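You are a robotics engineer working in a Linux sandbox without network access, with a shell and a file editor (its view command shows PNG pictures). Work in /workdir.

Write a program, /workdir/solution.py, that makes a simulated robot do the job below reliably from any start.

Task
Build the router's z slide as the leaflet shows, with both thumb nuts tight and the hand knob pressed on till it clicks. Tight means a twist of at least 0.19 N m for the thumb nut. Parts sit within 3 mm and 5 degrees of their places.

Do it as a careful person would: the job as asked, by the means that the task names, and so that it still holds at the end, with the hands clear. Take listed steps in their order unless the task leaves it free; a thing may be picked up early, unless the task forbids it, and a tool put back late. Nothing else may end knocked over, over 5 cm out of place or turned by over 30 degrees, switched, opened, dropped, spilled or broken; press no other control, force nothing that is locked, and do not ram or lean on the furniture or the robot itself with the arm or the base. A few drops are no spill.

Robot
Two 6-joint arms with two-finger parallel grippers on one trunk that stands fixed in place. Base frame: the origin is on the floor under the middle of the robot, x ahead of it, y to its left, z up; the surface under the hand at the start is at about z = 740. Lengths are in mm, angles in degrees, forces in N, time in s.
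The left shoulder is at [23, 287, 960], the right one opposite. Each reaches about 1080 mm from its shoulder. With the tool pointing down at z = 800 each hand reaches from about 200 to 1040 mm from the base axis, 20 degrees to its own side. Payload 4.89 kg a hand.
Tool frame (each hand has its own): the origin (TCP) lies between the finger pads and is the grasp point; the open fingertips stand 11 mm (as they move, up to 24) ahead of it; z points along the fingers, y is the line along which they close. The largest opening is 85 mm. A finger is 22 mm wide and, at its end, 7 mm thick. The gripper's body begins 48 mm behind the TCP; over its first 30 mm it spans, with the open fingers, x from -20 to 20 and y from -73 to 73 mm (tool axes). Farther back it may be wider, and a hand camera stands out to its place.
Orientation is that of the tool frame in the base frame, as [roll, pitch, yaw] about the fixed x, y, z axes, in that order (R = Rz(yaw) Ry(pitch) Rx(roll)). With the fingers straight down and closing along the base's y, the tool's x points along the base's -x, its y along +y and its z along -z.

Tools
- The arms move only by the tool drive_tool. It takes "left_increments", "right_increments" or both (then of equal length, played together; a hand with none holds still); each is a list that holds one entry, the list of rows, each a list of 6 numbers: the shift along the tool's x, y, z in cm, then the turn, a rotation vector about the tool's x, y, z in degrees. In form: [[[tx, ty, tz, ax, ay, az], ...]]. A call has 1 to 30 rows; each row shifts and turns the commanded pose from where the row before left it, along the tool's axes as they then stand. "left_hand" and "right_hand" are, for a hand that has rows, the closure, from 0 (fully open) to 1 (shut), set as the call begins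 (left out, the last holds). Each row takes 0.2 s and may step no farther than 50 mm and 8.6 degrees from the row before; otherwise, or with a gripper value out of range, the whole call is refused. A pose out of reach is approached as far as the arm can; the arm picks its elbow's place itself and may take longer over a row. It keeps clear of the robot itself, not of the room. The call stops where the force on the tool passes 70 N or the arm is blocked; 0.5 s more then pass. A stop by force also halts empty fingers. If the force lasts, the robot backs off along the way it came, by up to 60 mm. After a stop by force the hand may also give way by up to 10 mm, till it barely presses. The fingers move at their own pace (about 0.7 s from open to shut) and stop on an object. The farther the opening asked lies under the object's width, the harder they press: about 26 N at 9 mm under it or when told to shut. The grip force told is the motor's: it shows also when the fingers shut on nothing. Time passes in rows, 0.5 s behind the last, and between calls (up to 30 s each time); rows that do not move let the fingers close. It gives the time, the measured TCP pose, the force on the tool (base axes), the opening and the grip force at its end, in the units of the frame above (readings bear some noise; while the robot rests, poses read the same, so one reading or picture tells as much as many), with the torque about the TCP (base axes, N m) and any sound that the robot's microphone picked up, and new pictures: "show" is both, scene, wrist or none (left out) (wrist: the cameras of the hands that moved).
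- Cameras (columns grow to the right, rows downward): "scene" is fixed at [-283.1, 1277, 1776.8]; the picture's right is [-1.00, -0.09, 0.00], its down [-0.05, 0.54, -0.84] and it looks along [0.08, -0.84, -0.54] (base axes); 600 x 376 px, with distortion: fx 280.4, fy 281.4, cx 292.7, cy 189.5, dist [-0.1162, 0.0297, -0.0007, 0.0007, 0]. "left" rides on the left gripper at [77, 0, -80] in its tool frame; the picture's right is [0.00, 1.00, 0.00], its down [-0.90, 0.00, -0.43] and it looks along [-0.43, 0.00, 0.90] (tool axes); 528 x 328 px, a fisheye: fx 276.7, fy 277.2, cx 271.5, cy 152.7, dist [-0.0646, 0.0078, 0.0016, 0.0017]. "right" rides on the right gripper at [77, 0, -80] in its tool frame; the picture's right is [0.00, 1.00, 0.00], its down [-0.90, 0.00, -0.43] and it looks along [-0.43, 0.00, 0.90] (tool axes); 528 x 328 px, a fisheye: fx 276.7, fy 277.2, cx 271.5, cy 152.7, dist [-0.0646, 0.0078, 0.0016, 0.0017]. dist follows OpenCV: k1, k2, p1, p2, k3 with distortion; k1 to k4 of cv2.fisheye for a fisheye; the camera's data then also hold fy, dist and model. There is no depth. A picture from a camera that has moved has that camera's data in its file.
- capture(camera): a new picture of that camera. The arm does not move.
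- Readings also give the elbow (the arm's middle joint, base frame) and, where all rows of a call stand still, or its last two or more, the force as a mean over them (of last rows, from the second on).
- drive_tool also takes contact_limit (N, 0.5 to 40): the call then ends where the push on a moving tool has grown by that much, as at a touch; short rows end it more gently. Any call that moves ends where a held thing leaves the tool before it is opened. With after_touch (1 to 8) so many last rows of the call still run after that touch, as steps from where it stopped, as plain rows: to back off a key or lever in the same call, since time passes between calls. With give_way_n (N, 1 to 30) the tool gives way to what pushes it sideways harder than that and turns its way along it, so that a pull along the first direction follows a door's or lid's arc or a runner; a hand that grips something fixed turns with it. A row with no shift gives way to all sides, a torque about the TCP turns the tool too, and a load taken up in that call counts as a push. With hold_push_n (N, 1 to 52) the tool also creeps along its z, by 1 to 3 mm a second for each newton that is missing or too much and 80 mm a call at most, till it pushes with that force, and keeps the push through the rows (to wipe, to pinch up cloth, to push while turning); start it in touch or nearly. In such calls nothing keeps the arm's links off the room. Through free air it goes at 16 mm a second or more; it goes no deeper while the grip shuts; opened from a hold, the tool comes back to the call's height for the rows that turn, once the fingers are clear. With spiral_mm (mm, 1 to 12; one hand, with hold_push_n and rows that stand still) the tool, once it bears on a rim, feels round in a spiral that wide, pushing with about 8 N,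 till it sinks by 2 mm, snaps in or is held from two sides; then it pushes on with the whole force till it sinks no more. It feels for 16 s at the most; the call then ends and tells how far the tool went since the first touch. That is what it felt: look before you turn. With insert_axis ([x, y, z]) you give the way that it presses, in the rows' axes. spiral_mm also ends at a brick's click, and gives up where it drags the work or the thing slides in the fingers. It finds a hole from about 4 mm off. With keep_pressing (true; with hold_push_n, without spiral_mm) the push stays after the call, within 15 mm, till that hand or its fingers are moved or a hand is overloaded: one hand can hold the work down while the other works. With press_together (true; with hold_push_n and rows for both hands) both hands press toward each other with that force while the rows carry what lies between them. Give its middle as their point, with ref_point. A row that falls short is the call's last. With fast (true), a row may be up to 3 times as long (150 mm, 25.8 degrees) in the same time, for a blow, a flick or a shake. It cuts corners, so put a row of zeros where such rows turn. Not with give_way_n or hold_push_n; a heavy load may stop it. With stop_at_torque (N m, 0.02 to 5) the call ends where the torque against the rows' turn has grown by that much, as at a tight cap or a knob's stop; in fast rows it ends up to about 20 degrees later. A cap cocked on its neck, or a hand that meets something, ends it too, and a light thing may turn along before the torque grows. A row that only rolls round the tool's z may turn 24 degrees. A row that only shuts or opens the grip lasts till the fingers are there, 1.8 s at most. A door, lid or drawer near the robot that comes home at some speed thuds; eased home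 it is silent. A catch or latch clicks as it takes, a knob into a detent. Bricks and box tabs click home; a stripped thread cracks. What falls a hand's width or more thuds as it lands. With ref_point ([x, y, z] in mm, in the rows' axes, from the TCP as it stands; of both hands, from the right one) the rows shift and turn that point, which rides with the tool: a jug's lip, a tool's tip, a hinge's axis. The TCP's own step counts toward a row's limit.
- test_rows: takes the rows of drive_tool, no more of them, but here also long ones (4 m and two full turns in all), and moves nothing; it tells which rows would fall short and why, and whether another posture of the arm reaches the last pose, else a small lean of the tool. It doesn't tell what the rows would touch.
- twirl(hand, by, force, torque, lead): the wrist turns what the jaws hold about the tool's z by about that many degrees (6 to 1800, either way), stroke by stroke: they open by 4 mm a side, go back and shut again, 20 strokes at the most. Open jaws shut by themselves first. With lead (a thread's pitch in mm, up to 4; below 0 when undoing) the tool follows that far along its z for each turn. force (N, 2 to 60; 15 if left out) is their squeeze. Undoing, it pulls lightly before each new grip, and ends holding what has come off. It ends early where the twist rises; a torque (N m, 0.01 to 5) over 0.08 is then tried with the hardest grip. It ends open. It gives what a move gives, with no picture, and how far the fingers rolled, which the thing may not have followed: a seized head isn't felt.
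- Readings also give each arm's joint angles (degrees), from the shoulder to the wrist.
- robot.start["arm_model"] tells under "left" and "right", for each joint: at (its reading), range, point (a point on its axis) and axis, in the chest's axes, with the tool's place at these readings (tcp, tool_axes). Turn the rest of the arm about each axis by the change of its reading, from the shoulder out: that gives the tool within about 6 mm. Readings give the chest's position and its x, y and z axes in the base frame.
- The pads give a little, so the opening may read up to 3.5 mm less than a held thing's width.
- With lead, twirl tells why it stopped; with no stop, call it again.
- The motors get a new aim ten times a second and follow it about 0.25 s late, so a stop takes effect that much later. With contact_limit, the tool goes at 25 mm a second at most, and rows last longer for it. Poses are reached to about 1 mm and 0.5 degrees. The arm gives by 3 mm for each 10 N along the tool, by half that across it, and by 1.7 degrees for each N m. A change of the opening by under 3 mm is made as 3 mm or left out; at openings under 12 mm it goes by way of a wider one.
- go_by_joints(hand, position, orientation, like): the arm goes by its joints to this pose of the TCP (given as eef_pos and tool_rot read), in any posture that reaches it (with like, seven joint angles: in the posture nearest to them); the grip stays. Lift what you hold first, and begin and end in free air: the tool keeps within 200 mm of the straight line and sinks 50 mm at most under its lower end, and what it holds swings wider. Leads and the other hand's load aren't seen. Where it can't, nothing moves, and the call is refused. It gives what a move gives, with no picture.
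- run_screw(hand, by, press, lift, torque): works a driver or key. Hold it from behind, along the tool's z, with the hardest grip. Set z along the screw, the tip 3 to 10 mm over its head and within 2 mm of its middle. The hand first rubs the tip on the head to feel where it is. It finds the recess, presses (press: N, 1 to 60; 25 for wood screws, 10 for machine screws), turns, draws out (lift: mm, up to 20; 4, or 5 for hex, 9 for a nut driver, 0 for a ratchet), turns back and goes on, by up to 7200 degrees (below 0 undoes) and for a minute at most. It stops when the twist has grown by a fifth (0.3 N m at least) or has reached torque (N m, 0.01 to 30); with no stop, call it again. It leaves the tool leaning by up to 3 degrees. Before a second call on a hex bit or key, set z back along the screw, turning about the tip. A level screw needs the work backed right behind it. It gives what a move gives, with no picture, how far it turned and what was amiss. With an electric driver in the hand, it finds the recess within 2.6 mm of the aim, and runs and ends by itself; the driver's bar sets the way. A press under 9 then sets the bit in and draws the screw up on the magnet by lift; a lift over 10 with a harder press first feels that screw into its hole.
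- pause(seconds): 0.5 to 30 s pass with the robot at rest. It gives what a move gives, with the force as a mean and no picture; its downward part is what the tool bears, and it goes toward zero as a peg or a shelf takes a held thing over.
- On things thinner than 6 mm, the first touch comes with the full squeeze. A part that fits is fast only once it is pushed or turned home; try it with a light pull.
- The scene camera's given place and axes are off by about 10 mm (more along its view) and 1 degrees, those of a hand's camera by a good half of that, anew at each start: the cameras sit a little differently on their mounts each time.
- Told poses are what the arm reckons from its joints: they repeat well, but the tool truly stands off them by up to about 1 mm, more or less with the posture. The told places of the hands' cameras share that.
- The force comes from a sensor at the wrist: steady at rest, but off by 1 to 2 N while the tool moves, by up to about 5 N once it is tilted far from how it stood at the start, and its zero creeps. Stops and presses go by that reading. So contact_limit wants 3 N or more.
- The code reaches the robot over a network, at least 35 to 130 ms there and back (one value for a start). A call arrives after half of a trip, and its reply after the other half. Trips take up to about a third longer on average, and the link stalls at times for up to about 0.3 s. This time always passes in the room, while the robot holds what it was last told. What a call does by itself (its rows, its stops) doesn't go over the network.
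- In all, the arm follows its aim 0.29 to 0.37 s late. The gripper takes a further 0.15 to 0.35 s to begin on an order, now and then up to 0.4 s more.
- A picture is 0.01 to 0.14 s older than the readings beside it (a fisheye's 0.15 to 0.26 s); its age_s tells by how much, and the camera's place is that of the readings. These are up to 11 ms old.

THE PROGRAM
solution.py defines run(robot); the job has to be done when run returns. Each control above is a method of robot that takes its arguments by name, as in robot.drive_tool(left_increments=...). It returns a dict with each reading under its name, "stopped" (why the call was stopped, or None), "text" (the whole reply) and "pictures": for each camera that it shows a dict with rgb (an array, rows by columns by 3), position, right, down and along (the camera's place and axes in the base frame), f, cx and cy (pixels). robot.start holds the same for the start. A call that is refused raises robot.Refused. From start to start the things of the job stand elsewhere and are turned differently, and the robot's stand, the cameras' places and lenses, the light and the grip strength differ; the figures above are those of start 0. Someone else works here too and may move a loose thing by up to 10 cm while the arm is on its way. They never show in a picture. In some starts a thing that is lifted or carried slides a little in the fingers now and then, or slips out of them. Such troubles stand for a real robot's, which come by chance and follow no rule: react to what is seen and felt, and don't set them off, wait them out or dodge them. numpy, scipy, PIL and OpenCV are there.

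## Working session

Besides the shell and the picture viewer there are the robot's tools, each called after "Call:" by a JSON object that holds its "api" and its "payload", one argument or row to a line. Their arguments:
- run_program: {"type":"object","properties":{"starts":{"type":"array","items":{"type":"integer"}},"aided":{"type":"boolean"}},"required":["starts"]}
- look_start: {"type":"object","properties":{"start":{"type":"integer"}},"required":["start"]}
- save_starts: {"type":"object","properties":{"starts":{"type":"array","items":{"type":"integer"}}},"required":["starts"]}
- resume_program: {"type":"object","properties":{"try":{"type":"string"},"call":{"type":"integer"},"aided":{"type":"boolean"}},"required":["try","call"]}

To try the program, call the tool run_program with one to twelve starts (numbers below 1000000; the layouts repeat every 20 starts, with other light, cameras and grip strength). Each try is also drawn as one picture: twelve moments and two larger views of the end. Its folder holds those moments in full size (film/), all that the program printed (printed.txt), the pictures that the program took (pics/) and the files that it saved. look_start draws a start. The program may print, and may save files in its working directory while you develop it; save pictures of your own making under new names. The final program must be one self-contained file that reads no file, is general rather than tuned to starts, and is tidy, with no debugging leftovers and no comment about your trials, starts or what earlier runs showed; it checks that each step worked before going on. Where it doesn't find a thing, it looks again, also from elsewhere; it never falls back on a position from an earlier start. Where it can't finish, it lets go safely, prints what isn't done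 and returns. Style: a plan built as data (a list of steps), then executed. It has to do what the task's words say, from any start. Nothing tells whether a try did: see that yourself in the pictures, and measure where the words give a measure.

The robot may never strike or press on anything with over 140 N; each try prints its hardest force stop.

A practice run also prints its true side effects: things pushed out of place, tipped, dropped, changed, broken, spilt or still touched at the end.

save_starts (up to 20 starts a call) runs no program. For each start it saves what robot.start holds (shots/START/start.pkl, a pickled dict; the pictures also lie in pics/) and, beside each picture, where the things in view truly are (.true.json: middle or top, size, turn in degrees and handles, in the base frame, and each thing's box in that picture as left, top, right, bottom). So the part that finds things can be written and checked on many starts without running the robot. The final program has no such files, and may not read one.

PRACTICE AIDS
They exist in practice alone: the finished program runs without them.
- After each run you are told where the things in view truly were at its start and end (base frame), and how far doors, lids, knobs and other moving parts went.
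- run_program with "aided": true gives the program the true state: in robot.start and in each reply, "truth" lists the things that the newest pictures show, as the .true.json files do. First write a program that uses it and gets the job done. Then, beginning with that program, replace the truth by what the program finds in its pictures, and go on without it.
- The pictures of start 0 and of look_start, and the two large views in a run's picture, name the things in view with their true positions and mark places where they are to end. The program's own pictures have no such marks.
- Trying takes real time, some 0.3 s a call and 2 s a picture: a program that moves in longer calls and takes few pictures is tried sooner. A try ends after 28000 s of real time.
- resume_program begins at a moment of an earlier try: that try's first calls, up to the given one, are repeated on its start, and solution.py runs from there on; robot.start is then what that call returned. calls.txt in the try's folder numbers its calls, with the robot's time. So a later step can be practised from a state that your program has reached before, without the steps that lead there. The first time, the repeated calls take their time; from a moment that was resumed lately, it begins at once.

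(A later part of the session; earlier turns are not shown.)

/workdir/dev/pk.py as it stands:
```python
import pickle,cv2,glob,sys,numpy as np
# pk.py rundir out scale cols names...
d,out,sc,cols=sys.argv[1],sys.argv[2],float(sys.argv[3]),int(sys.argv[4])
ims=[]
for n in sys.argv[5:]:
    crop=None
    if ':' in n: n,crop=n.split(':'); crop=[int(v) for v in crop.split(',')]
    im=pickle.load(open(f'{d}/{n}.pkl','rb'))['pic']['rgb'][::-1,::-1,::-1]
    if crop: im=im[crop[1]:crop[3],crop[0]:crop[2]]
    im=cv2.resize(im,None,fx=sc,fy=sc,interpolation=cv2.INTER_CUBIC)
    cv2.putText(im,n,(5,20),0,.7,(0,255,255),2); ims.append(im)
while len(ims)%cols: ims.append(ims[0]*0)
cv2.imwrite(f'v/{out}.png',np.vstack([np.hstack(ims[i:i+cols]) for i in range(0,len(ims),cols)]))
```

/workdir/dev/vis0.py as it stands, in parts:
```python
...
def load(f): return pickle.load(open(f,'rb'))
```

```bash
cd /workdir; cut -c1-700 $(ls -d runs/* | tail -1)/printed.txt
```

```text
[[ 0.   0.   0.   0.   0.   0.   0.   0.   0.   0. ]
 [ 0.   0.7  0.7  0.7  0.7  0.7  1.7  1.7  1.7  1.7]
 [-0.1  0.  -0.1 -0.1 -0.1 -0.1  0.1  0.   0.   0. ]]
[[-0.1 -0.1  0.  -0.1 -0.2 -0.1 -0.1  0. ]
 [ 1.7  1.7  1.8  1.8  1.8  1.8  1.8  1.9]
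 [ 0.1  0.   0.2  0.  -0.1  0.2  0.   0.2]]
[[-0.2  0.   0.1 -0.2 -0.1 -0.1 -0.1  0.9]
 [ 0.  -0.1 -0.1  0.   0.   0.   0.   0.2]
 [-1.1  0.4  0.6 -0.3 -0.2 -0.2 -0.2  0.5]]
[[  0.6   0.7   1.1   0.    0.8   0.7   0.6   0.7]
 [ -0.3   0.    0.   -0.1   0.1   0.4   0.2   0.4]
 [ -9.7 -19.  -29.1 -39.6 -49.2 -59.5 -69.2 -79.8]]
STOP stopped in row 14 (right hand): the force on the tool changed by as much as was asked; the commanded pose now lies on the row's line, as far along as the tool got
0.5 t=49.5 p=[ 479.4 -150.3  762.2] r=[180.0, 0.1, 180.0] f=[-0.4 -0.4  0.8] tq=[ 0.04 -0.03  0.03] w=43.2 g=0.1 stop=stopped in row 14 (right hand): the force on the tool changed by as much as was asked; the commanded pose now lies on the row's line, as far along as the tool got
t=50.6 p=[ 479.4 -150.3  762.3] r=[-179.9, 0.1, 180.0] f=[-0.3  0.   0.8] tq=[ 0.   -0.02  0.01] w=43.2 g=0.1 stop=None
t=51.7 p=[ 479.4 -150.3  762.3] r=[-179.9, 0.1, 180.0] f=[ 0.2 -0.3  0.6] tq=[0.04 0.04 0.01] w=43.2 g=0.0 stop=None
[-0.1 -0.2  9.6] [ 0.  -0.3  0. ]
STOP stopped in row 11 (right hand): the force on the tool changed by as much as was asked; the commanded pose now lies on the row's line, as far along as the tool got
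0.75 t=58.8 p=[ 480.6 -149.6  764.4] r=[180.0, 0.1, 180.0] f=[0.3 0.1 0.4] tq=[-0.01  0.03  0.03] w=21.1 g=0.0 stop=stopped in row 11 (right hand): the force on the tool changed by as much as was asked; the commanded pose now lies on the row's line, as far along as the tool got
t=59.9 p=[ 480.6 -149.6  764.4] r=[-179.9, 0.1, 180.0] f=[0.  0.3 0.3] tq=[-0.04  0.02  0.04] w=21.1 g=0.1 stop=None
t=61.0 p=[ 480.6 -149.6  764.4] r=[-179.9, 0.1, 180.0] f=[ 0.  -0.2  0.3] tq=[0.02 0.02 0.03] w=21.1 g=0.0 stop=None
[-0.3  0.1  9.9] [0.  0.1 0. ]
STOP stopped in row 10 (right hand): the force on the tool changed by as much as was asked; the commanded pose now lies on the row's line, as far along as the tool got
1 t=67.8 p=[ 480.4 -149.6  764.2] r=[-179.9, 0.1, 180.0] f=[-0.1 -0.4  0.7] tq=[ 0.07 -0.01  0.02] w=0.0 g=18.1 stop=stopped in row 10 (right hand): the force on the tool changed by as much as was asked; the commanded pose now lies on the row's line, as far along as the tool got
t=68.9 p=[ 480.4 -149.6  764.2] r=[-179.9, 0.1, 180.0] f=[ 0.1 -0.6  0.3] tq=[0.1  0.   0.03] w=0.0 g=17.4 stop=None
t=70.0 p=[ 480.4 -149.6  764.2] r=[-179.9, 0.1, 180.0] f=[ 0.2 -0.3  0.4] tq=[0.05 0.02 0.03] w=0.0 g=17.3 stop=None
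[-0.2 -0.1  9.7] [ 0.1 -0.4 -0.3]
t=74.9 p=[ 480.  -150.2  764. ] r=[-179.9, 0.1, 180.0] f=[-1.6 -1.   9.2] tq=[0.02 0.12 0.03] w=0.0 g=17.3 stop=None
['clock: 74.9', "right joints allow a turn about the tool's z of: [150.0, -190.0]"]
[ 0.2 -0.3  7.9] [-0.2 -0.6  0.3]
{'stopped': None, 'text': 'right hand would fall short: row 1 (row 1: joint 3 at its end (1 is at the shoulder); short by 45.0 mm and 0.0 degrees; no clear posture reaches the last pose from here; it does with the tool turned by [21.0, -21.0, 0.0] degrees about the base axes)', 'right hand would fall short': 'row 1 (row 1: joint 3 at its end (1 is at the shoulder); short by 45.0 mm and 0.0 degrees; no clear posture reaches the last pose from here; it does with the tool turned by [21.0, -21.0, 0.0] degrees about the base axes)', 'truth': [{'name': 'ball bearing', 'centre': [589.0, -178.0, 752.0], 'size': [22.0, 22.0, 7.0], 'yaw': -77.0, 'tilt': 0, 'foot_top_z': [748.0, 755.0]}, {'name': 'guid
```

```bash
cd /workdir
cat > dev/lib1.py <<'E'
import numpy as np, cv2, pickle
from scipy.spatial.transform import Rotation as Rot
np.set_printoptions(suppress=True, precision=2, linewidth=200)
DOWN = np.array([[-1., 0, 0], [0, 1, 0], [0, 0, -1]])
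def rz(a): return Rot.from_euler('z', a, degrees=True).as_matrix()
def ry(a): return Rot.from_euler('y', a, degrees=True).as_matrix()
CAM = np.array([77., 0, -80]); Z = np.array([0, 0, 1.]); STILL = [[0.] * 6]
class Arm:
    def __init__(s, robot, side):
        s.robot, s.side = robot, side
        s.last = robot.start; s.n = 0; s.sync()
    def sync(s, free=True):
        if not free: s.n = 0
        g = 1 / (s.n + 1)
        if s.n == 0: s.cp, s.cR = s.p, s.R
        s.cp = s.cp + g * (s.p - s.cp)
        s.cR = s.cR @ Rot.from_rotvec(g * Rot.from_matrix(s.cR.T @ s.R).as_rotvec()).as_matrix()
        if free: s.n += 1
    @property
    def p(s): return np.array(s.last[s.side + '_eef_pos'], float)
    @property
    def R(s): return Rot.from_euler('xyz', s.last[s.side + '_tool_rot'], degrees=True).as_matrix()
    @property
    def f(s): return np.array(s.last[s.side + '_wrist_force'], float)
    @property
    def tq(s): return np.array(s.last[s.side + '_wrist_torque'], float)
    @property
    def w(s): return s.last[s.side + '_grip_width']
    def drive(s, rows, hand=None, **kw):
        a = {s.side + '_increments': [rows]}
        if hand is not None: a[s.side + '_hand'] = float(np.clip(1 - hand / 85, 0, 1))
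        s.last = s.robot.drive_tool(**a, **kw)
        return s.last
    def go(s, p, R=None, step=40., turn=8., hand=None, free=True, **kw):
        p0, R0 = s.cp, s.cR
        R = R0 if R is None else R
        p = np.array(p, float)
        rv = Rot.from_matrix(R0.T @ R).as_rotvec(degrees=True)
        n = int(max(1, np.ceil(np.linalg.norm(p - p0) / step), np.ceil(np.linalg.norm(rv) / turn)))
        rows = [[float(v) for v in (*((R0 @ Rot.from_rotvec(rv * i / n, degrees=True).as_matrix()).T @ (p - p0) / n / 10), *(rv / n))] for i in range(n)] + STILL
        for i in range(0, len(rows), 30):
            r = s.drive(rows[i:i + 30], hand, **kw)
            if r['stopped']:
                u = (p - p0) / np.linalg.norm(p - p0); s.cp = p0 + u * ((s.p - p0) @ u)
                return False
        s.cp, s.cR = p, R
        if free: s.sync()
        return True
    def snap(s, name):
        r = s.robot.capture(camera=s.side)
        pickle.dump(dict(pic=r['pictures'][s.side], p=s.p, R=s.R, w=s.w, truth=r.get('truth')), open(name + '.pkl', 'wb'))
        s.truth = r.get('truth')
    def say(s, tag):
        x = [x for x in s.last['text'].split('\n') if not x.startswith(('left_', 'right_', 'chest', 'clock')) and 'joints allow' not in x and 'as was asked' not in x]
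        print(tag, f"t={s.last['clock']:.0f} p={s.p} f={s.f} tq={s.tq} w={s.w} g={s.last[s.side+'_grasp_force']}", 'TOUCH' if s.last['stopped'] else '', *x)
E
cat > dev/e5.py <<'E'
B = np.array([594.6, .65]); TIP = 24.2
def P(xy, z): return np.array([xy[0], xy[1], z])
def pick(a, xy, ztip, yaw, w, name, up=940):
    R = rz(yaw) @ DOWN
    a.go(P(a.cp, max(a.cp[2], 940)))
    a.go(P(xy, 940), R, hand=w + 16)
    a.go(P(xy, ztip + TIP + 45)); a.snap(name + '_pre')
    a.go(P(xy, ztip + TIP), contact_limit=8); a.say(name + ' down')
    a.drive(STILL, hand=0); a.say(name + ' shut')
    a.go(P(xy, up)); a.say(name + ' up')
def put(a, xy, z0, z1, yaw, name, lim=6, up=960):
    R = rz(yaw) @ DOWN
    a.go(P(a.cp, up)); a.go(P(xy, up), R)
    a.go(P(xy, z0 + TIP + 5)); a.snap(name + '_hov')
    ok = a.go(P(xy, z1 + TIP), step=3, contact_limit=lim, free=False); a.say(name + ' in')
    if not ok and a.p[2] > z0 + TIP - 2:
        a.drive(STILL * 3, hold_push_n=10, spiral_mm=3); a.say(name + ' spiral'); a.sync(False)
    print('   depth', z0 + TIP - a.p[2])
def rel(a, w, name, up=960):
    a.drive(STILL, hand=w + 8); a.say(name + ' open'); a.snap(name + '_rel')
    a.go(P(a.cp, up))
def run(robot):
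    a = Arm(robot, 'right'); l = Arm(robot, 'left')
    l.go(l.p + [-50, 300, 0])
    o = np.array([-.3, .6])
    pick(a, o + [640, -160], 759, 90, 22, 'b1')
    put(a, B, 777, 772, 45, 'b1'); rel(a, 22, 'b1', 815)
    a.drive(STILL, hand=0); a.go(P(B, 770 + TIP), step=3, contact_limit=8, free=False); a.say('press')
    for k, (y, s) in enumerate([(160, -1), (270, 1)]):
        pick(a, o + [645, y], 840, 90, 10, f'r{k}', 960)
        put(a, B + [0, 34 * s], 774 + 92, 774 + 92 - 30, 90, f'r{k}', up=1020); rel(a, 10, f'r{k}')
    for k, (xy, s) in enumerate([([442, -275], -1), ([498, -13], 1)]):
        pick(a, o + xy, 743, 90, 20, f'u{k}')
        put(a, B + [0, 34 * s], 881, 820, 90, f'u{k}'); rel(a, 20, f'u{k}')
    pick(a, o + [549, 251], 754, -14, 36, 'car')
    put(a, B, 878 + 14, 784 + 14 + 12, 90, 'car'); 
    print('end')
E
cat dev/lib1.py dev/e5.py > solution.py
```

```text
(no output)
```

Call:
{"api": "run_program", "payload": {
  "starts": [1],
  "aided": true
}}

```text
start 1: the program ran to its end; ended at 145 s after 91 calls; force stops 0; side effects: slide carriage is still touched; picture: runs/007_start1/film.png
truly, at the start (base frame, mm): ball bearing middle [589.0, -178.0, 752.0], turned -77.0 degrees; guide rod middle [645.0, 270.0, 809.0], turned -90.0 degrees; rubber buffer middle [442.0, -275.0, 745.0], turned -133.0 degrees; flanged bush middle [673.0, -57.0, 757.0], turned 175.0 degrees; ball bearing middle [640.0, -160.0, 760.0], turned -90.0 degrees; guide rod middle [645.0, 160.0, 809.0], turned -90.0 degrees; rubber buffer middle [498.0, -13.0, 745.0], turned -92.0 degrees; flanged bush middle [407.0, -333.0, 757.0], turned -105.0 degrees; carriage middle [549.0, 251.0, 754.0], turned 166.0 degrees; lead screw middle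 [645.0, 215.0, 816.0], turned -90.0 degrees; top bridge middle [474.0, 140.0, 747.0], turned -160.0 degrees; spacer middle [387.0, -17.0, 745.0], turned -16.0 degrees; thumb nut middle [565.0, -109.0, 748.0], turned -131.0 degrees; thumb nut middle [535.0, -267.0, 748.0], turned 133.0 degrees; hand knob middle [349.0, 43.0, 750.0], turned 117.0 degrees; slide leaflet middle [859.0, -8.0, 873.0], turned -80.0 degrees
truly, at the end (base frame, mm): ball bearing middle [589.0, -178.0, 752.0], turned -77.0 degrees; guide rod middle [439.0, 34.0, 745.0], turned -114.0 degrees; rubber buffer middle [509.0, 67.0, 745.0], turned -173.0 degrees; flanged bush middle [673.0, -57.0, 757.0], turned 175.0 degrees; ball bearing middle [595.0, 0.0, 773.0], turned -135.0 degrees; guide rod middle [595.0, -35.0, 817.0], turned -90.0 degrees; rubber buffer middle [651.0, 95.0, 745.0], turned 125.0 degrees; flanged bush middle [407.0, -333.0, 757.0], turned -105.0 degrees; carriage middle [593.0, -4.0, 808.0], turned -90.0 degrees; lead screw middle [645.0, 215.0, 816.0], turned -90.0 degrees; top bridge middle [474.0, 140.0, 747.0], turned -160.0 degrees; spacer middle [387.0, -17.0, 745.0], turned -16.0 degrees; thumb nut middle [565.0, -109.0, 748.0], turned -131.0 degrees; thumb nut middle [535.0, -267.0, 748.0], turned 133.0 degrees; hand knob middle [349.0, 43.0, 750.0], turned 117.0 degrees; slide leaflet middle [859.0, -8.0, 873.0], turned -80.0 degrees
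truly, parts that move: flat box lid flap turns from 90 (shut) to 0 (open) degrees: 0 at the start, 0 to 0 on the way, 0 at the end
0 g=18.1 TOUCH
r0 down t=36 p=[643.9 160.7 864.7] f=[-0.5 -0.4  0.8] tq=[ 0.05 -0.05  0.02] w=25.9 g=0.1 
r0 shut t=38 p=[644.  160.7 864.7] f=[ 0.1 -0.1  0.6] tq=[ 0.01 -0.02  0.02] w=10.0 g=22.8 
r0 up t=39 p=[643.  160.8 960.2] f=[-0.1 -0.3 -0.6] tq=[ 0.05 -0.03  0.01] w=10.0 g=22.9 
r0 in t=47 p=[595.2 -32.9 872.6] f=[ 0.2 -0.5  1.4] tq=[ 0.07 -0.05  0.02] w=10.0 g=22.7 TOUCH
   depth 17.600000000000023
r0 open t=48 p=[595.2 -32.9 872.6] f=[-0.1 -0.5  0.4] tq=[ 0.08 -0.03  0.02] w=18.0 g=0.1 
r1 down t=58 p=[642.3 263.9 864.1] f=[-0.5 -0.5  0.6] tq=[ 0.07 -0.06  0.03] w=25.9 g=0.1 
r1 shut t=59 p=[642.7 263.9 864.3] f=[ 1.1 -0.4  0.8] tq=[ 0.04 -0.1   0.03] w=10.0 g=22.2 
r1 up t=61 p=[640.7 262.5 949.1] f=[-0.1 -0.3  0.1] tq=[ 0.06  0.02 -0.01] w=10.0 g=22.7  right hand out of reach, approached as far as the arm can: row 3 (row 3: joint 3 at its end (1 is at the shoulder); short by 11.0 mm and 0.0 degrees)
r1 in t=68 p=[592.   27.1 827.6] f=[-2.6 -3.3 -0.3] tq=[ 0.26 -0.15  0.1 ] w=9.6 g=22.5 TOUCH
   depth 62.60000000000002
r1 open t=70 p=[591.9  27.1 827.5] f=[-0.2 -0.5 -0.1] tq=[ 0.08 -0.02  0.01] w=18.0 g=0.1  heard: thud
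u0 down t=81 p=[ 440.6 -280.5  764. ] f=[-0.1  0.1  0.8] tq=[-0.03  0.01  0.03] w=36.0 g=0.1 
u0 shut t=82 p=[ 440.4 -280.5  764.5] f=[-0.8 -0.1  1.8] tq=[0.01 0.06 0.  ] w=14.4 g=23.0 
u0 up t=84 p=[ 438.5 -280.9  936.6] f=[-0.1 -0.5 -0.4] tq=[0.06 0.01 0.  ] w=14.4 g=22.3 
u0 in t=91 p=[592.6 -38.6 902.9] f=[-0.5 -0.3  1.2] tq=[ 0.04 -0.08  0.04] w=13.9 g=22.7 TOUCH
   depth 2.300000000000068
u0 open t=92 p=[592.6 -38.6 902.9] f=[-0.3 -0.4  0.2] tq=[ 0.05 -0.05  0.03] w=27.6 g=0.0 
u1 down t=101 p=[496.  -17.3 767.1] f=[ 0.3 -0.2  0.6] tq=[0.03 0.04 0.03] w=36.4 g=0.0 
u1 shut t=103 p=[496.  -17.3 767.6] f=[-0.2 -0.2  1.9] tq=[0.   0.02 0.04] w=14.8 g=22.7 
u1 up t=104 p=[494.7 -18.3 939.8] f=[-0.6 -0.2 -0.1] tq=[ 0.03 -0.07  0.01] w=14.4 g=23.0 
u1 in t=114 p=[592.7  29.7 844.5] f=[ 0.1 -0.2  0.6] tq=[0.04 0.03 0.03] w=14.4 g=22.7 
   depth 60.700000000000045
u1 open t=116 p=[592.7  29.7 844.6] f=[0.2 0.  0.7] tq=[0.01 0.04 0.03] w=27.6 g=0.0 
car down t=127 p=[547.4 247.3 779.6] f=[0.  0.1 0.4] tq=[-0.01  0.    0.03] w=51.6 g=0.0 
car shut t=129 p=[547.7 247.7 780. ] f=[ 0.8 -0.2  2.8] tq=[0.03 0.1  0.  ] w=36.0 g=23.0 
car up t=131 p=[546.5 246.6 941.4] f=[ 0.1 -0.4 -2.5] tq=[0.06 0.01 0.01] w=36.0 g=22.6 
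car in t=144 p=[593.3  -3.3 834.4] f=[ 0.5  0.1 -1.7] tq=[0.07 0.05 0.03] w=36.0 g=23.2 
   depth 81.80000000000007
end
```

```bash
cd /workdir; R=$(ls -d runs/* | tail -1); cut -c1-400 $R/printed.txt; wc -l $R/calls.txt; python3 dev/pk.py $R a 1.2 3 b1_pre b1_hov b1_rel r0_pre r0_hov r1_rel u0_hov u1_rel car_hov
```

```text
b1 down t=12 p=[ 639.6 -159.8  783.3] f=[ 0.1 -0.5  0.5] tq=[0.09 0.01 0.01] w=38.4 g=0.1 
b1 shut t=13 p=[ 639.6 -159.8  783.5] f=[-0.1 -0.5  0.9] tq=[ 0.07 -0.02  0.02] w=22.1 g=22.8 
b1 up t=15 p=[ 640.2 -159.8  939.6] f=[-0.3 -0.5 -0.3] tq=[ 0.05 -0.05  0.01] w=22.1 g=22.8 
b1 in t=22 p=[594.9   0.5 798.4] f=[-0.6 -1.4  4.2] tq=[0.04 0.03 0.04] w=22.1 g=22.4 
   depth 2.800000000000068
b1 open t=23 p=[594.9   0.5 798.4] f=[ 0.1 -0.6  0.2] tq=[0.08 0.01 0.02] w=30.0 g=0.2 
press t=28 p=[594.2   0.8 800.1] f=[ 0.2 -0.1  1.3] tq=[0.06 0.   0.02] w=0.0 g=18.1 TOUCH
r0 down t=36 p=[643.9 160.7 864.7] f=[-0.5 -0.4  0.8] tq=[ 0.05 -0.05  0.02] w=25.9 g=0.1 
r0 shut t=38 p=[644.  160.7 864.7] f=[ 0.1 -0.1  0.6] tq=[ 0.01 -0.02  0.02] w=10.0 g=22.8 
r0 up t=39 p=[643.  160.8 960.2] f=[-0.1 -0.3 -0.6] tq=[ 0.05 -0.03  0.01] w=10.0 g=22.9 
r0 in t=47 p=[595.2 -32.9 872.6] f=[ 0.2 -0.5  1.4] tq=[ 0.07 -0.05  0.02] w=10.0 g=22.7 TOUCH
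   depth 17.600000000000023
r0 open t=48 p=[595.2 -32.9 872.6] f=[-0.1 -0.5  0.4] tq=[ 0.08 -0.03  0.02] w=18.0 g=0.1 
r1 down t=58 p=[642.3 263.9 864.1] f=[-0.5 -0.5  0.6] tq=[ 0.07 -0.06  0.03] w=25.9 g=0.1 
r1 shut t=59 p=[642.7 263.9 864.3] f=[ 1.1 -0.4  0.8] tq=[ 0.04 -0.1   0.03] w=10.0 g=22.2 
r1 up t=61 p=[640.7 262.5 949.1] f=[-0.1 -0.3  0.1] tq=[ 0.06  0.02 -0.01] w=10.0 g=22.7  right hand out of reach, approached as far as the arm can: row 3 (row 3: joint 3 at its end (1 is at the shoulder); short by 11.0 mm and 0.0 degrees)
r1 in t=68 p=[592.   27.1 827.6] f=[-2.6 -3.3 -0.3] tq=[ 0.26 -0.15  0.1 ] w=9.6 g=22.5 TOUCH
   depth 62.60000000000002
r1 open t=70 p=[591.9  27.1 827.5] f=[-0.2 -0.5 -0.1] tq=[ 0.08 -0.02  0.01] w=18.0 g=0.1  heard: thud
u0 down t=81 p=[ 440.6 -280.5  764. ] f=[-0.1  0.1  0.8] tq=[-0.03  0.01  0.03] w=36.0 g=0.1 
u0 shut t=82 p=[ 440.4 -280.5  764.5] f=[-0.8 -0.1  1.8] tq=[0.01 0.06 0.  ] w=14.4 g=23.0 
u0 up t=84 p=[ 438.5 -280.9  936.6] f=[-0.1 -0.5 -0.4] tq=[0.06 0.01 0.  ] w=14.4 g=22.3 
u0 in t=91 p=[592.6 -38.6 902.9] f=[-0.5 -0.3  1.2] tq=[ 0.04 -0.08  0.04] w=13.9 g=22.7 TOUCH
   depth 2.300000000000068
u0 open t=92 p=[592.6 -38.6 902.9] f=[-0.3 -0.4  0.2] tq=[ 0.05 -0.05  0.03] w=27.6 g=0.0 
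u1 down t=101 p=[496.  -17.3 767.1] f=[ 0.3 -0.2  0.6] tq=[0.03 0.04 0.03] w=36.4 g=0.0 
u1 shut t=103 p=[496.  -17.3 767.6] f=[-0.2 -0.2  1.9] tq=[0.   0.02 0.04] w=14.8 g=22.7 
u1 up t=104 p=[494.7 -18.3 939.8] f=[-0.6 -0.2 -0.1] tq=[ 0.03 -0.07  0.01] w=14.4 g=23.0 
u1 in t=114 p=[592.7  29.7 844.5] f=[ 0.1 -0.2  0.6] tq=[0.04 0.03 0.03] w=14.4 g=22.7 
   depth 60.700000000000045
u1 open t=116 p=[592.7  29.7 844.6] f=[0.2 0.  0.7] tq=[0.01 0.04 0.03] w=27.6 g=0.0 
car down t=127 p=[547.4 247.3 779.6] f=[0.  0.1 0.4] tq=[-0.01  0.    0.03] w=51.6 g=0.0 
car shut t=129 p=[547.7 247.7 780. ] f=[ 0.8 -0.2  2.8] tq=[0.03 0.1  0.  ] w=36.0 g=23.0 
car up t=131 p=[546.5 246.6 941.4] f=[ 0.1 -0.4 -2.5] tq=[0.06 0.01 0.01] w=36.0 g=22.6 
car in t=144 p=[593.3  -3.3 834.4] f=[ 0.5  0.1 -1.7] tq=[0.07 0.05 0.03] w=36.0 g=23.2 
   depth 81.80000000000007
end
91 runs/007_start1/calls.txt
```

View /workdir/v/a.png

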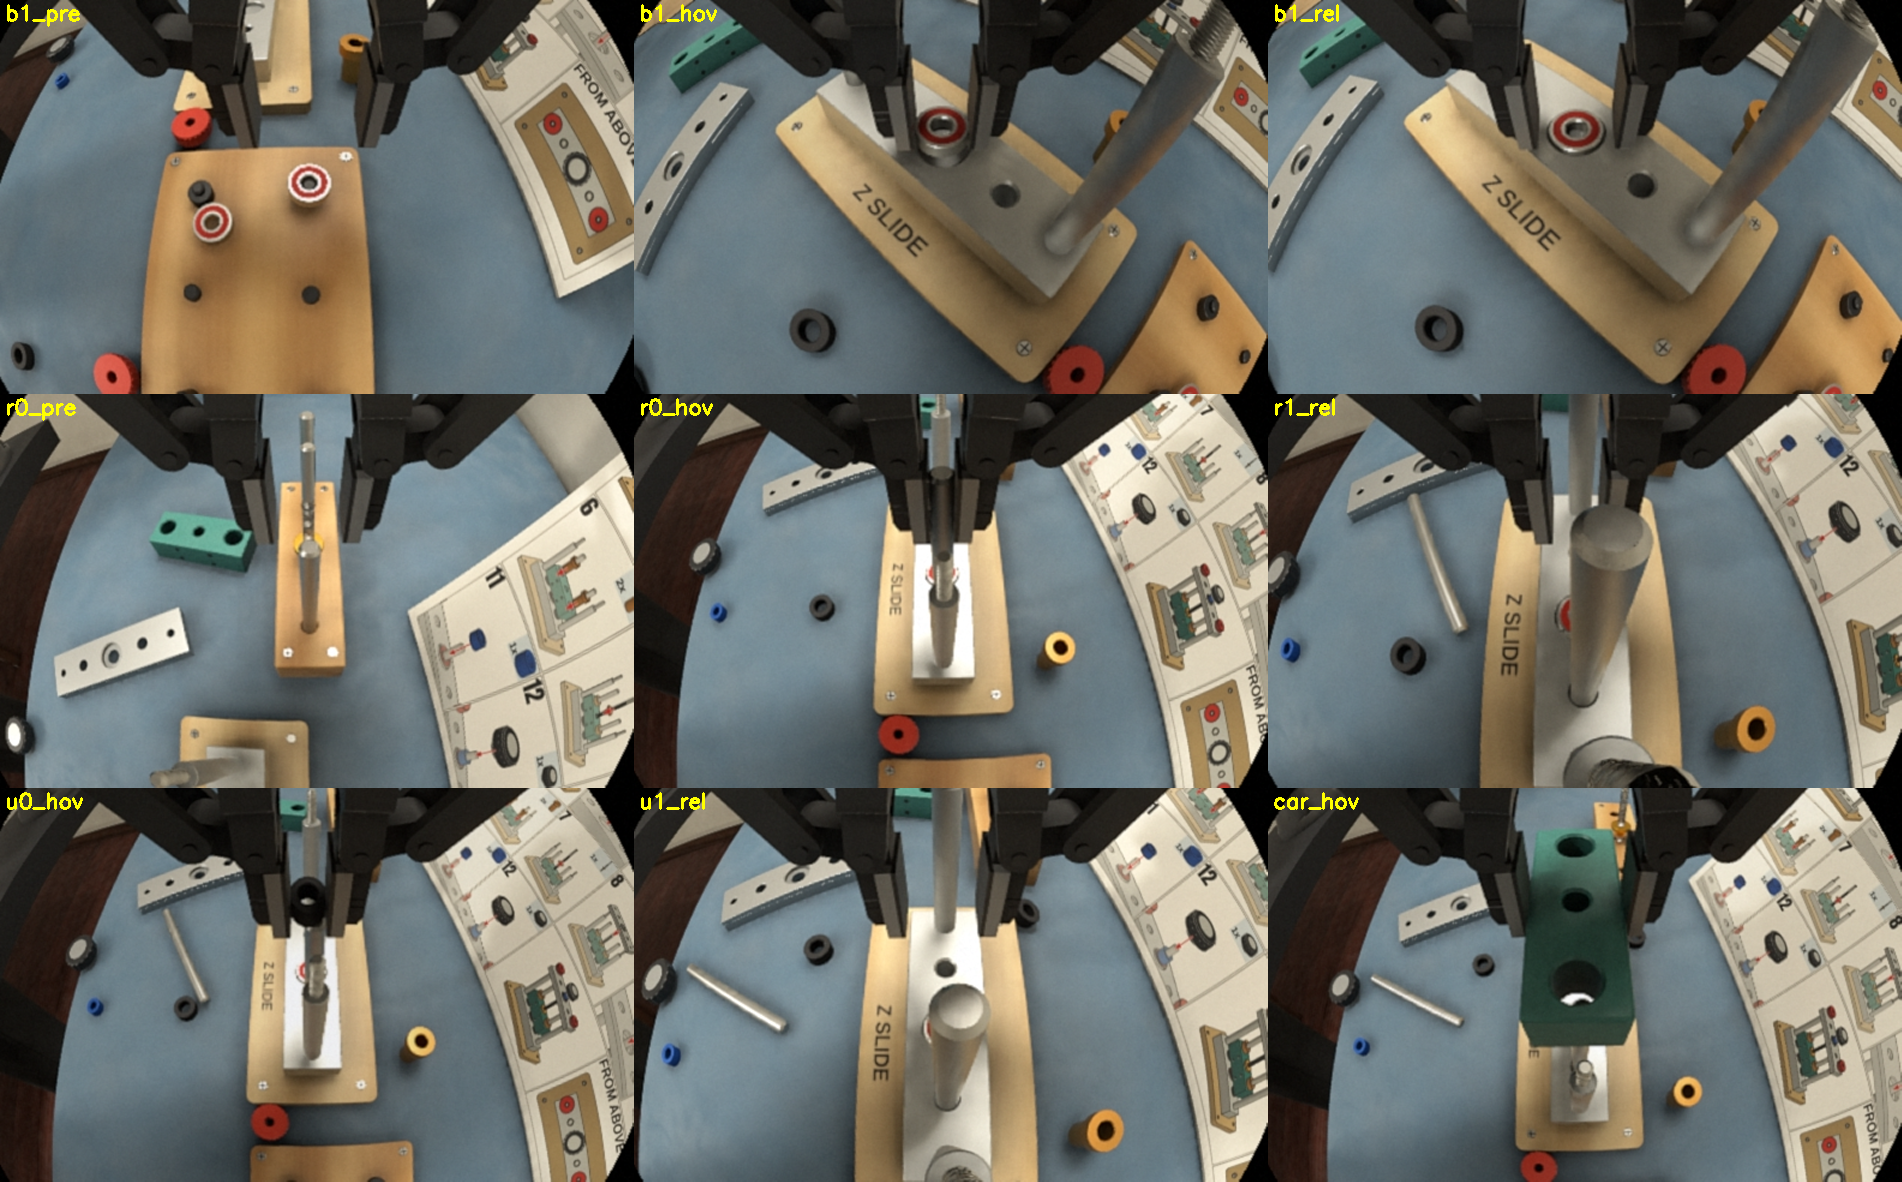

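```bash
cd /workdir
cat > dev/e5.py <<'E'
B = np.array([594.6, .65]); TIP = 24.2
def P(xy, z): return np.array([xy[0], xy[1], z])
def pick(a, xy, ztip, yaw, w, name, up=940, shut=0):
    R = rz(yaw) @ DOWN
    a.go(P(a.cp, max(a.cp[2], 940)))
    a.go(P(xy, 940), R, hand=w + 16)
    a.go(P(xy, ztip + TIP + 45)); a.snap(name + '_pre')
    a.go(P(xy, ztip + TIP), contact_limit=8)
    a.drive(STILL, hand=shut)
    a.go(P(xy, up)); print(name, a.w, a.last[a.side + '_grasp_force'])
def put(a, xy, z0, z1, yaw, name, lim=6, up=960, sp=2):
    R = rz(yaw) @ DOWN
    a.go(P(a.cp, up)); a.go(P(xy, up), R)
    a.go(P(xy, z0 + TIP + 5)); a.snap(name + '_hov')
    ok = a.go(P(xy, z1 + TIP), step=3, contact_limit=lim, free=False); a.say(name + ' in')
    if not ok and a.p[2] > z0 + TIP - sp:
        a.drive(STILL * 3, hold_push_n=10, spiral_mm=4); a.say(name + ' spiral'); a.sync(False)
    print('   depth', round(z0 + TIP - a.p[2], 1))
def rel(a, w, name, up=960):
    a.drive(STILL, hand=w + 8)
    if 'heard' in a.last['text']: a.say(name + ' open')
    a.snap(name + '_rel')
    a.go(P(a.cp, up))
def park(a):
    a.go(P(a.cp, 1000)); a.go([450, 400 if a.side == 'left' else -400, 1000], DOWN)
def rodtop(a, s):
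    c = [t['centre'] for t in a.truth if t['name'] == 'guide rod' and abs(t['centre'][1] - 34 * s) < 9][0]
    print('rod', c)
    return B + [0, 34 * s] + 1.8 * (np.array(c[:2]) - [595, 34 * s])
def run(robot):
    a = Arm(robot, 'right'); l = Arm(robot, 'left')
    park(l)
    o = np.array([-.3, .6])
    pick(a, o + [640, -160], 759, 90, 22, 'b1')
    put(a, B, 777, 772, 45, 'b1'); rel(a, 22, 'b1')
    park(a)
    for k, (y, s) in enumerate([(160, -1), (270, 1)]):
        pick(l, [645, y], 840, -90, 10, f'r{k}', 960)
        put(l, [595, 34 * s], 774 + 92, 774 + 92 - 22, -90, f'r{k}', up=1020); rel(l, 10, f'r{k}')
    park(l)
    for k, (xy, s) in enumerate([([442, -275], -1), ([498, -13], 1)]):
        pick(a, o + xy, 743, 90, 20, f'u{k}', shut=18)
        put(a, rodtop(a, s), 881, 815, 90, f'u{k}'); rel(a, 20, f'u{k}')
    pick(a, o + [549, 251], 754, -14, 36, 'car')
    put(a, B, 878 + 12, 784 + 8, 90, 'car'); rel(a, 36, 'car')
    for k, (xy, s) in enumerate([([407, -333], -1), ([673, -57], 1)]):
        pick(a, o + xy, 766, 90, 22, f'h{k}')
        put(a, rodtop(a, s), 878 + 26, 808, 90, f'h{k}'); rel(a, 22, f'h{k}')
    pick(a, o + [645, 215], 854, 90, 8, 'ls', 960)
    a.go([540, 215, 960]); a.go([540, 0, 960]); a.snap('ls_side')
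    put(a, B, 812 + 106, 769 + 100, 90, 'ls'); rel(a, 8, 'ls', 980)
    print('end')
E
cat dev/lib1.py dev/e5.py > solution.py
```

```text
(no output)
```

Call:
{"api": "run_program", "payload": {
  "starts": [1],
  "aided": true
}}

```text
start 1: the program ran to its end; ended at 233 s after 145 calls; force stops 0; side effects: slide bush on the floor; picture: runs/008_start1/film.png
truly, at the start (base frame, mm): ball bearing middle [589.0, -178.0, 752.0], turned -77.0 degrees; guide rod middle [645.0, 270.0, 809.0], turned -90.0 degrees; rubber buffer middle [442.0, -275.0, 745.0], turned -133.0 degrees; flanged bush middle [673.0, -57.0, 757.0], turned 175.0 degrees; ball bearing middle [640.0, -160.0, 760.0], turned -90.0 degrees; guide rod middle [645.0, 160.0, 809.0], turned -90.0 degrees; rubber buffer middle [498.0, -13.0, 745.0], turned -92.0 degrees; flanged bush middle [407.0, -333.0, 757.0], turned -105.0 degrees; carriage middle [549.0, 251.0, 754.0], turned 166.0 degrees; lead screw middle [645.0, 215.0, 816.0], turned -90.0 degrees; top bridge middle [474.0, 140.0, 747.0], turned -160.0 degrees; spacer middle [387.0, -17.0, 745.0], turned -16.0 degrees; thumb nut middle [565.0, -109.0, 748.0], turned -131.0 degrees; thumb nut middle [535.0, -267.0, 748.0], turned 133.0 degrees; hand knob middle [349.0, 43.0, 750.0], turned 117.0 degrees; slide leaflet middle [859.0, -8.0, 873.0], turned -80.0 degrees
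truly, at the end (base frame, mm): ball bearing middle [589.0, -178.0, 752.0], turned -77.0 degrees; guide rod middle [595.0, 35.0, 817.0], turned -91.0 degrees; flanged bush middle [595.0, 35.0, 822.0], turned 173.0 degrees; ball bearing middle [595.0, 0.0, 773.0], turned -135.0 degrees; guide rod middle [595.0, -33.0, 817.0], turned -90.0 degrees; rubber buffer middle [442.0, 94.0, 750.0], turned -95.0 degrees; flanged bush middle [358.0, -331.0, 17.0], turned -76.0 degrees; carriage middle [595.0, 2.0, 794.0], turned -90.0 degrees; lead screw middle [483.0, 68.0, 753.0], turned 48.0 degrees; top bridge middle [474.0, 140.0, 747.0], turned -160.0 degrees; spacer middle [387.0, -17.0, 745.0], turned -16.0 degrees; thumb nut middle [565.0, -109.0, 748.0], turned -131.0 degrees; thumb nut middle [535.0, -267.0, 748.0], turned 133.0 degrees; hand knob middle [349.0, 43.0, 750.0], turned 117.0 degrees; slide leaflet middle [859.0, -8.0, 873.0], turned -80.0 degrees; flat box lid flap middle [570.0, 570.0, 741.0], turned to 0.0 degrees (shut 90.0, open 0.0)
truly, parts that move: flat box lid flap turns from 90 (shut) to 0 (open) degrees: 0 at the start, 0 to 0 on the way, 0 at the end; flat box left lid wing turns from 90 (shut) to 0 (open) degrees: 0 at the start, 0 to 0 on the way, 0 at the end; flat box right lid wing turns from 90 (shut) to 0 (open) degrees: 0 at the start, 0 to 0 on the way, 0 at the end; flat box lid turns from 90 (shut) to 0 (open) degrees: 0 at the start, 0 to 0 on the way, 0 at the end
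b1 22.1 22.7
b1 in t=23 p=[595.    1.  798.5] f=[ 0.7 -0.4  0.7] tq=[0.09 0.04 0.03] w=22.1 g=22.4 TOUCH
   depth 2.7
r0 10.0 22.6
r0 in t=50 p=[594.7 -34.  871.8] f=[-0.9  0.2  1. ] tq=[-0.02 -0.11 -0.01] w=10.0 g=23.2 TOUCH
   depth 18.4
r1 10.0 22.2
r1 in t=73 p=[595.   34.  872.3] f=[-0.1 -0.2  0.9] tq=[ 0.03 -0.06 -0.01] w=10.0 g=22.9 TOUCH
   depth 17.9
u0 18.8 1.2
rod [595.0, -34.0, 817.0]
u0 in t=104 p=[594.8 -32.9 838.9] f=[-0.4 -0.1  0. ] tq=[ 0.02 -0.04  0.04] w=19.2 g=2.6 
   depth 66.3
u1 18.0 0.0
rod [595.0, 34.0, 817.0]
u1 in t=128 p=[594.6  35.  838. ] f=[-0.2  0.3  0.3] tq=[-0.04 -0.03  0.03] w=18.0 g=0.1 
   depth 67.2
car 36.0 22.6
car in t=159 p=[594.9   1.1 821.4] f=[ 0.5  0.  -1.5] tq=[0.01 0.08 0.02] w=36.0 g=22.4 TOUCH
   depth 92.8
h0 0.0 18.8
rod [595.0, -33.0, 817.0]
h0 in t=183 p=[594.2 -30.6 902.4] f=[0.2 0.  1.4] tq=[0.02 0.01 0.02] w=0.0 g=19.1 TOUCH
   depth 25.8
h1 22.1 22.9
rod [595.0, 35.0, 817.0]
h1 in t=207 p=[594.9  37.2 854.6] f=[0.4 0.3 0.7] tq=[0.08 0.03 0.02] w=22.1 g=22.5 TOUCH
   depth 73.6
ls 7.9 22.6
ls in t=230 p=[593.8   1.5 929.9] f=[ 0.4 -0.2 -0.2] tq=[0.04 0.1  0.  ] w=8.4 g=22.4 TOUCH
   depth 12.3
end
```

```bash
cd /workdir; R=$(ls -d runs/* | tail -1); head -14 $R/printed.txt | cut -c1-400;  python3 dev/pk.py $R a 1.2 3 u0_hov u1_rel car_rel h0_hov h0_rel h1_rel ls_side ls_hov ls_rel
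```

```text
b1 22.1 22.7
b1 in t=23 p=[595.    1.  798.5] f=[ 0.7 -0.4  0.7] tq=[0.09 0.04 0.03] w=22.1 g=22.4 TOUCH
   depth 2.7
r0 10.0 22.6
r0 in t=50 p=[594.7 -34.  871.8] f=[-0.9  0.2  1. ] tq=[-0.02 -0.11 -0.01] w=10.0 g=23.2 TOUCH
   depth 18.4
r1 10.0 22.2
r1 in t=73 p=[595.   34.  872.3] f=[-0.1 -0.2  0.9] tq=[ 0.03 -0.06 -0.01] w=10.0 g=22.9 TOUCH
   depth 17.9
u0 18.8 1.2
rod [595.0, -34.0, 817.0]
u0 in t=104 p=[594.8 -32.9 838.9] f=[-0.4 -0.1  0. ] tq=[ 0.02 -0.04  0.04] w=19.2 g=2.6 
   depth 66.3
u1 18.0 0.0
```

View /workdir/v/a.png

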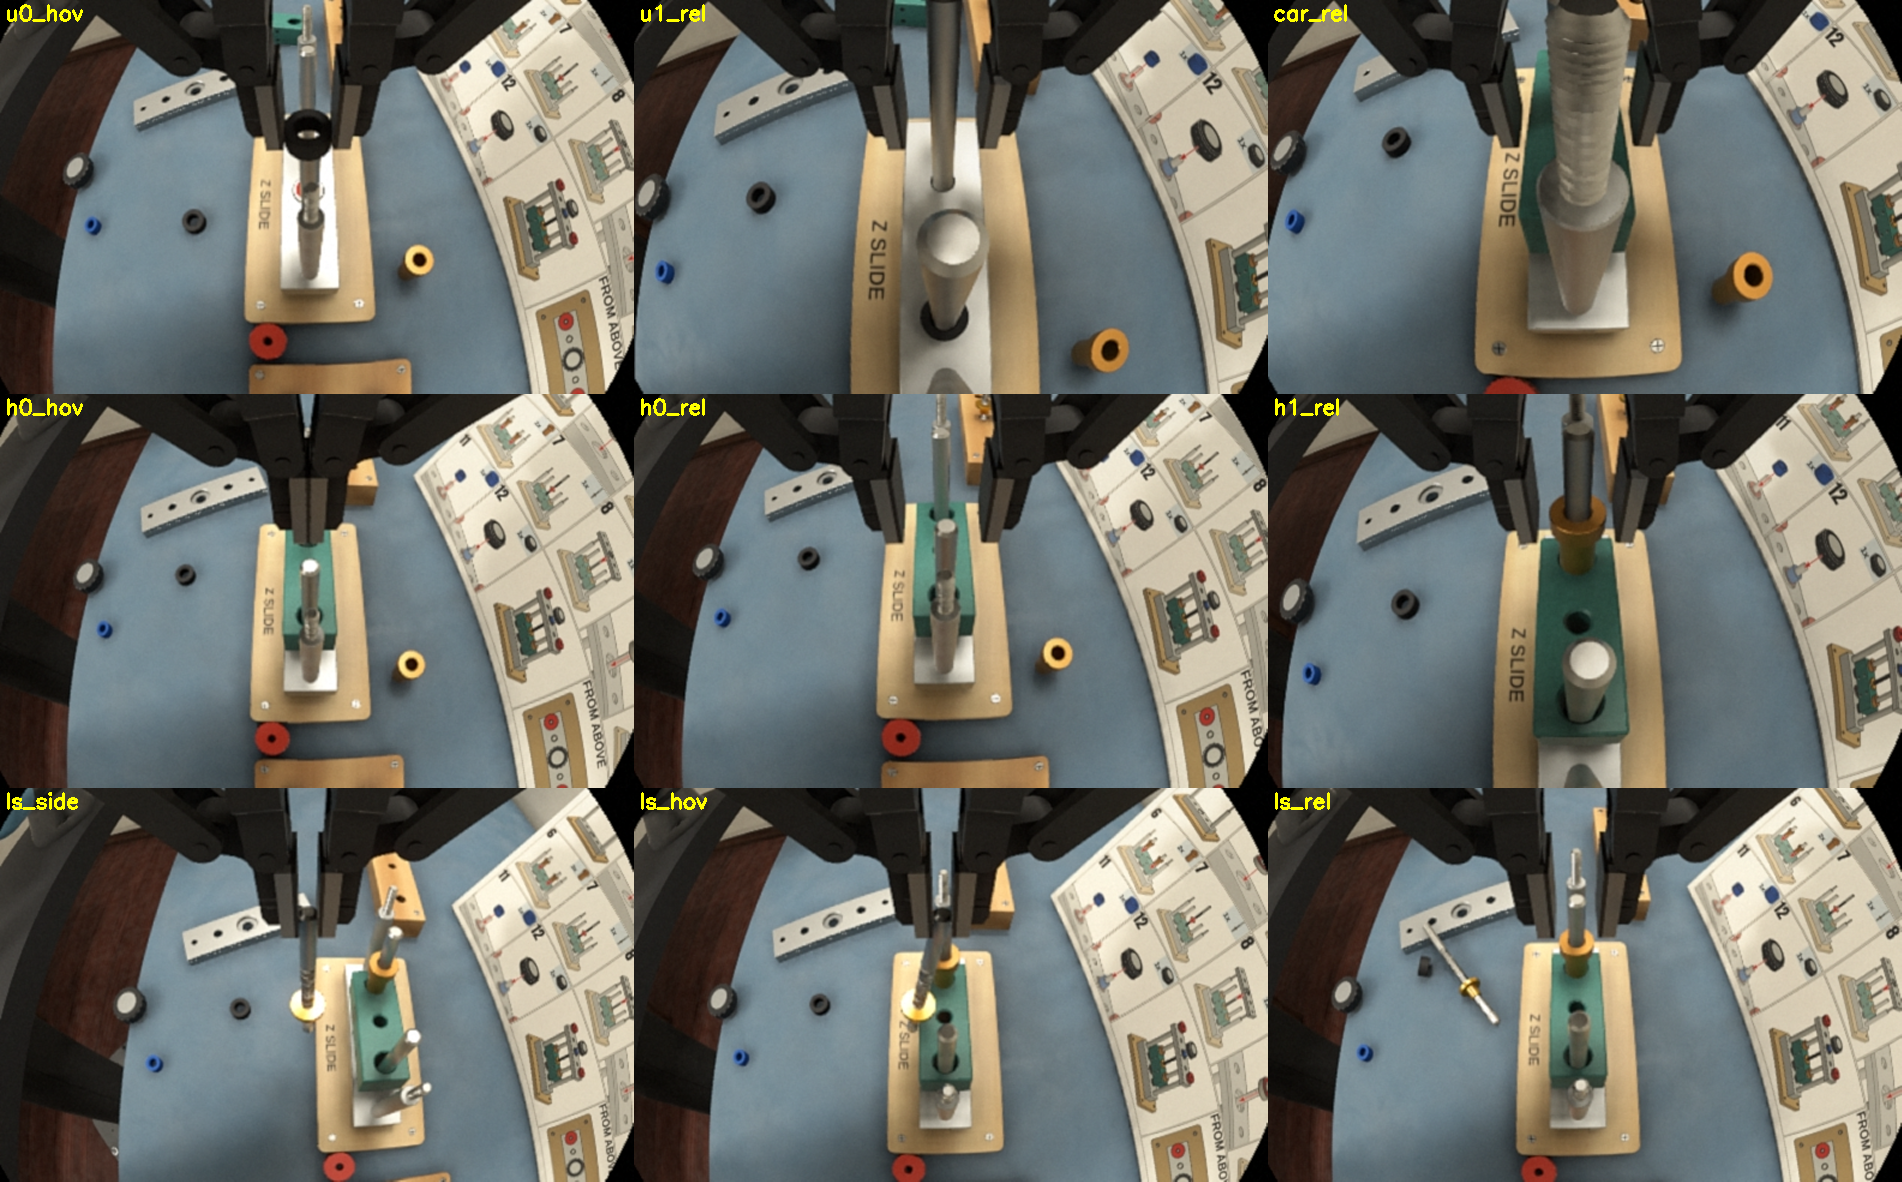

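```bash
cd /workdir; R=runs/008_start1; cat > dev/t1.py <<'E'
import sys; sys.path.insert(0,'dev')
from vis0 import *
for n in 'u0_pre u0_hov u1_pre u1_hov car_pre car_rel h0_pre h0_hov h1_rel ls_pre ls_side ls_hov'.split():
    d=load(f'{sys.argv[1]}/{n}.pkl'); print(n,d['p'],[(t['name'][:9],*map(int,t['centre']),t['tilt']) for t in d['truth'] if t['name'] in (('lead screw','carriage') if n[0]=='l' else ('flanged bush','rubber buffer') )])
E
python3 dev/t1.py $R;  python3 dev/pk.py $R a 1.2 3 u0_pre h0_pre ls_pre
```

```text
u0_pre [ 441.8 -274.2  812.4] [('rubber bu', 442, -275, 745, 0), ('flanged b', 673, -57, 757, 0), ('rubber bu', 498, -13, 745, 0), ('flanged b', 407, -333, 757, 0)]
u0_hov [593.9 -32.9 911.2] [('rubber bu', 594, -34, 886, 1), ('flanged b', 673, -57, 757, 0), ('rubber bu', 498, -13, 745, 0), ('flanged b', 407, -333, 757, 0)]
u1_pre [497.9 -12.2 811.7] [('rubber bu', 595, -34, 779, 0), ('flanged b', 673, -57, 757, 0), ('rubber bu', 498, -13, 745, 0), ('flanged b', 407, -333, 757, 0)]
u1_hov [594.2  34.8 910.2] [('rubber bu', 595, -34, 779, 0), ('flanged b', 673, -57, 757, 0), ('rubber bu', 474, 42, 745, 0), ('flanged b', 407, -333, 757, 0)]
car_pre [548.5 251.9 822.6] [('rubber bu', 595, -34, 779, 0), ('flanged b', 673, -57, 757, 0), ('rubber bu', 474, 42, 745, 0), ('flanged b', 407, -333, 757, 0)]
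car_rel [595.    1.2 821.7] [('flanged b', 673, -57, 757, 0), ('rubber bu', 474, 42, 745, 0), ('flanged b', 407, -333, 757, 0)]
h0_pre [ 405.8 -331.1  836. ] [('rubber bu', 595, -34, 779, 0), ('flanged b', 673, -57, 757, 0), ('rubber bu', 474, 42, 745, 0), ('flanged b', 407, -333, 757, 0)]
h0_hov [593.8 -30.6 933.3] [('flanged b', 673, -57, 757, 0), ('rubber bu', 474, 42, 745, 0), ('flanged b', 358, -331, 17, 180)]
h1_rel [594.2  36.9 854.6] [('rubber bu', 595, -34, 779, 0), ('flanged b', 595, 35, 822, 2), ('rubber bu', 474, 42, 745, 0), ('flanged b', 358, -331, 17, 180)]
ls_pre [644.5 216.3 923. ] [('carriage', 595, 2, 794, 7), ('lead scre', 645, 215, 816, 0)]
ls_side [539.4   0.6 959.9] [('carriage', 595, 2, 794, 7), ('lead scre', 539, 0, 873, 0)]
ls_hov [593.3   1.  947.6] [('carriage', 595, 2, 794, 7), ('lead scre', 582, 0, 862, 10)]
```

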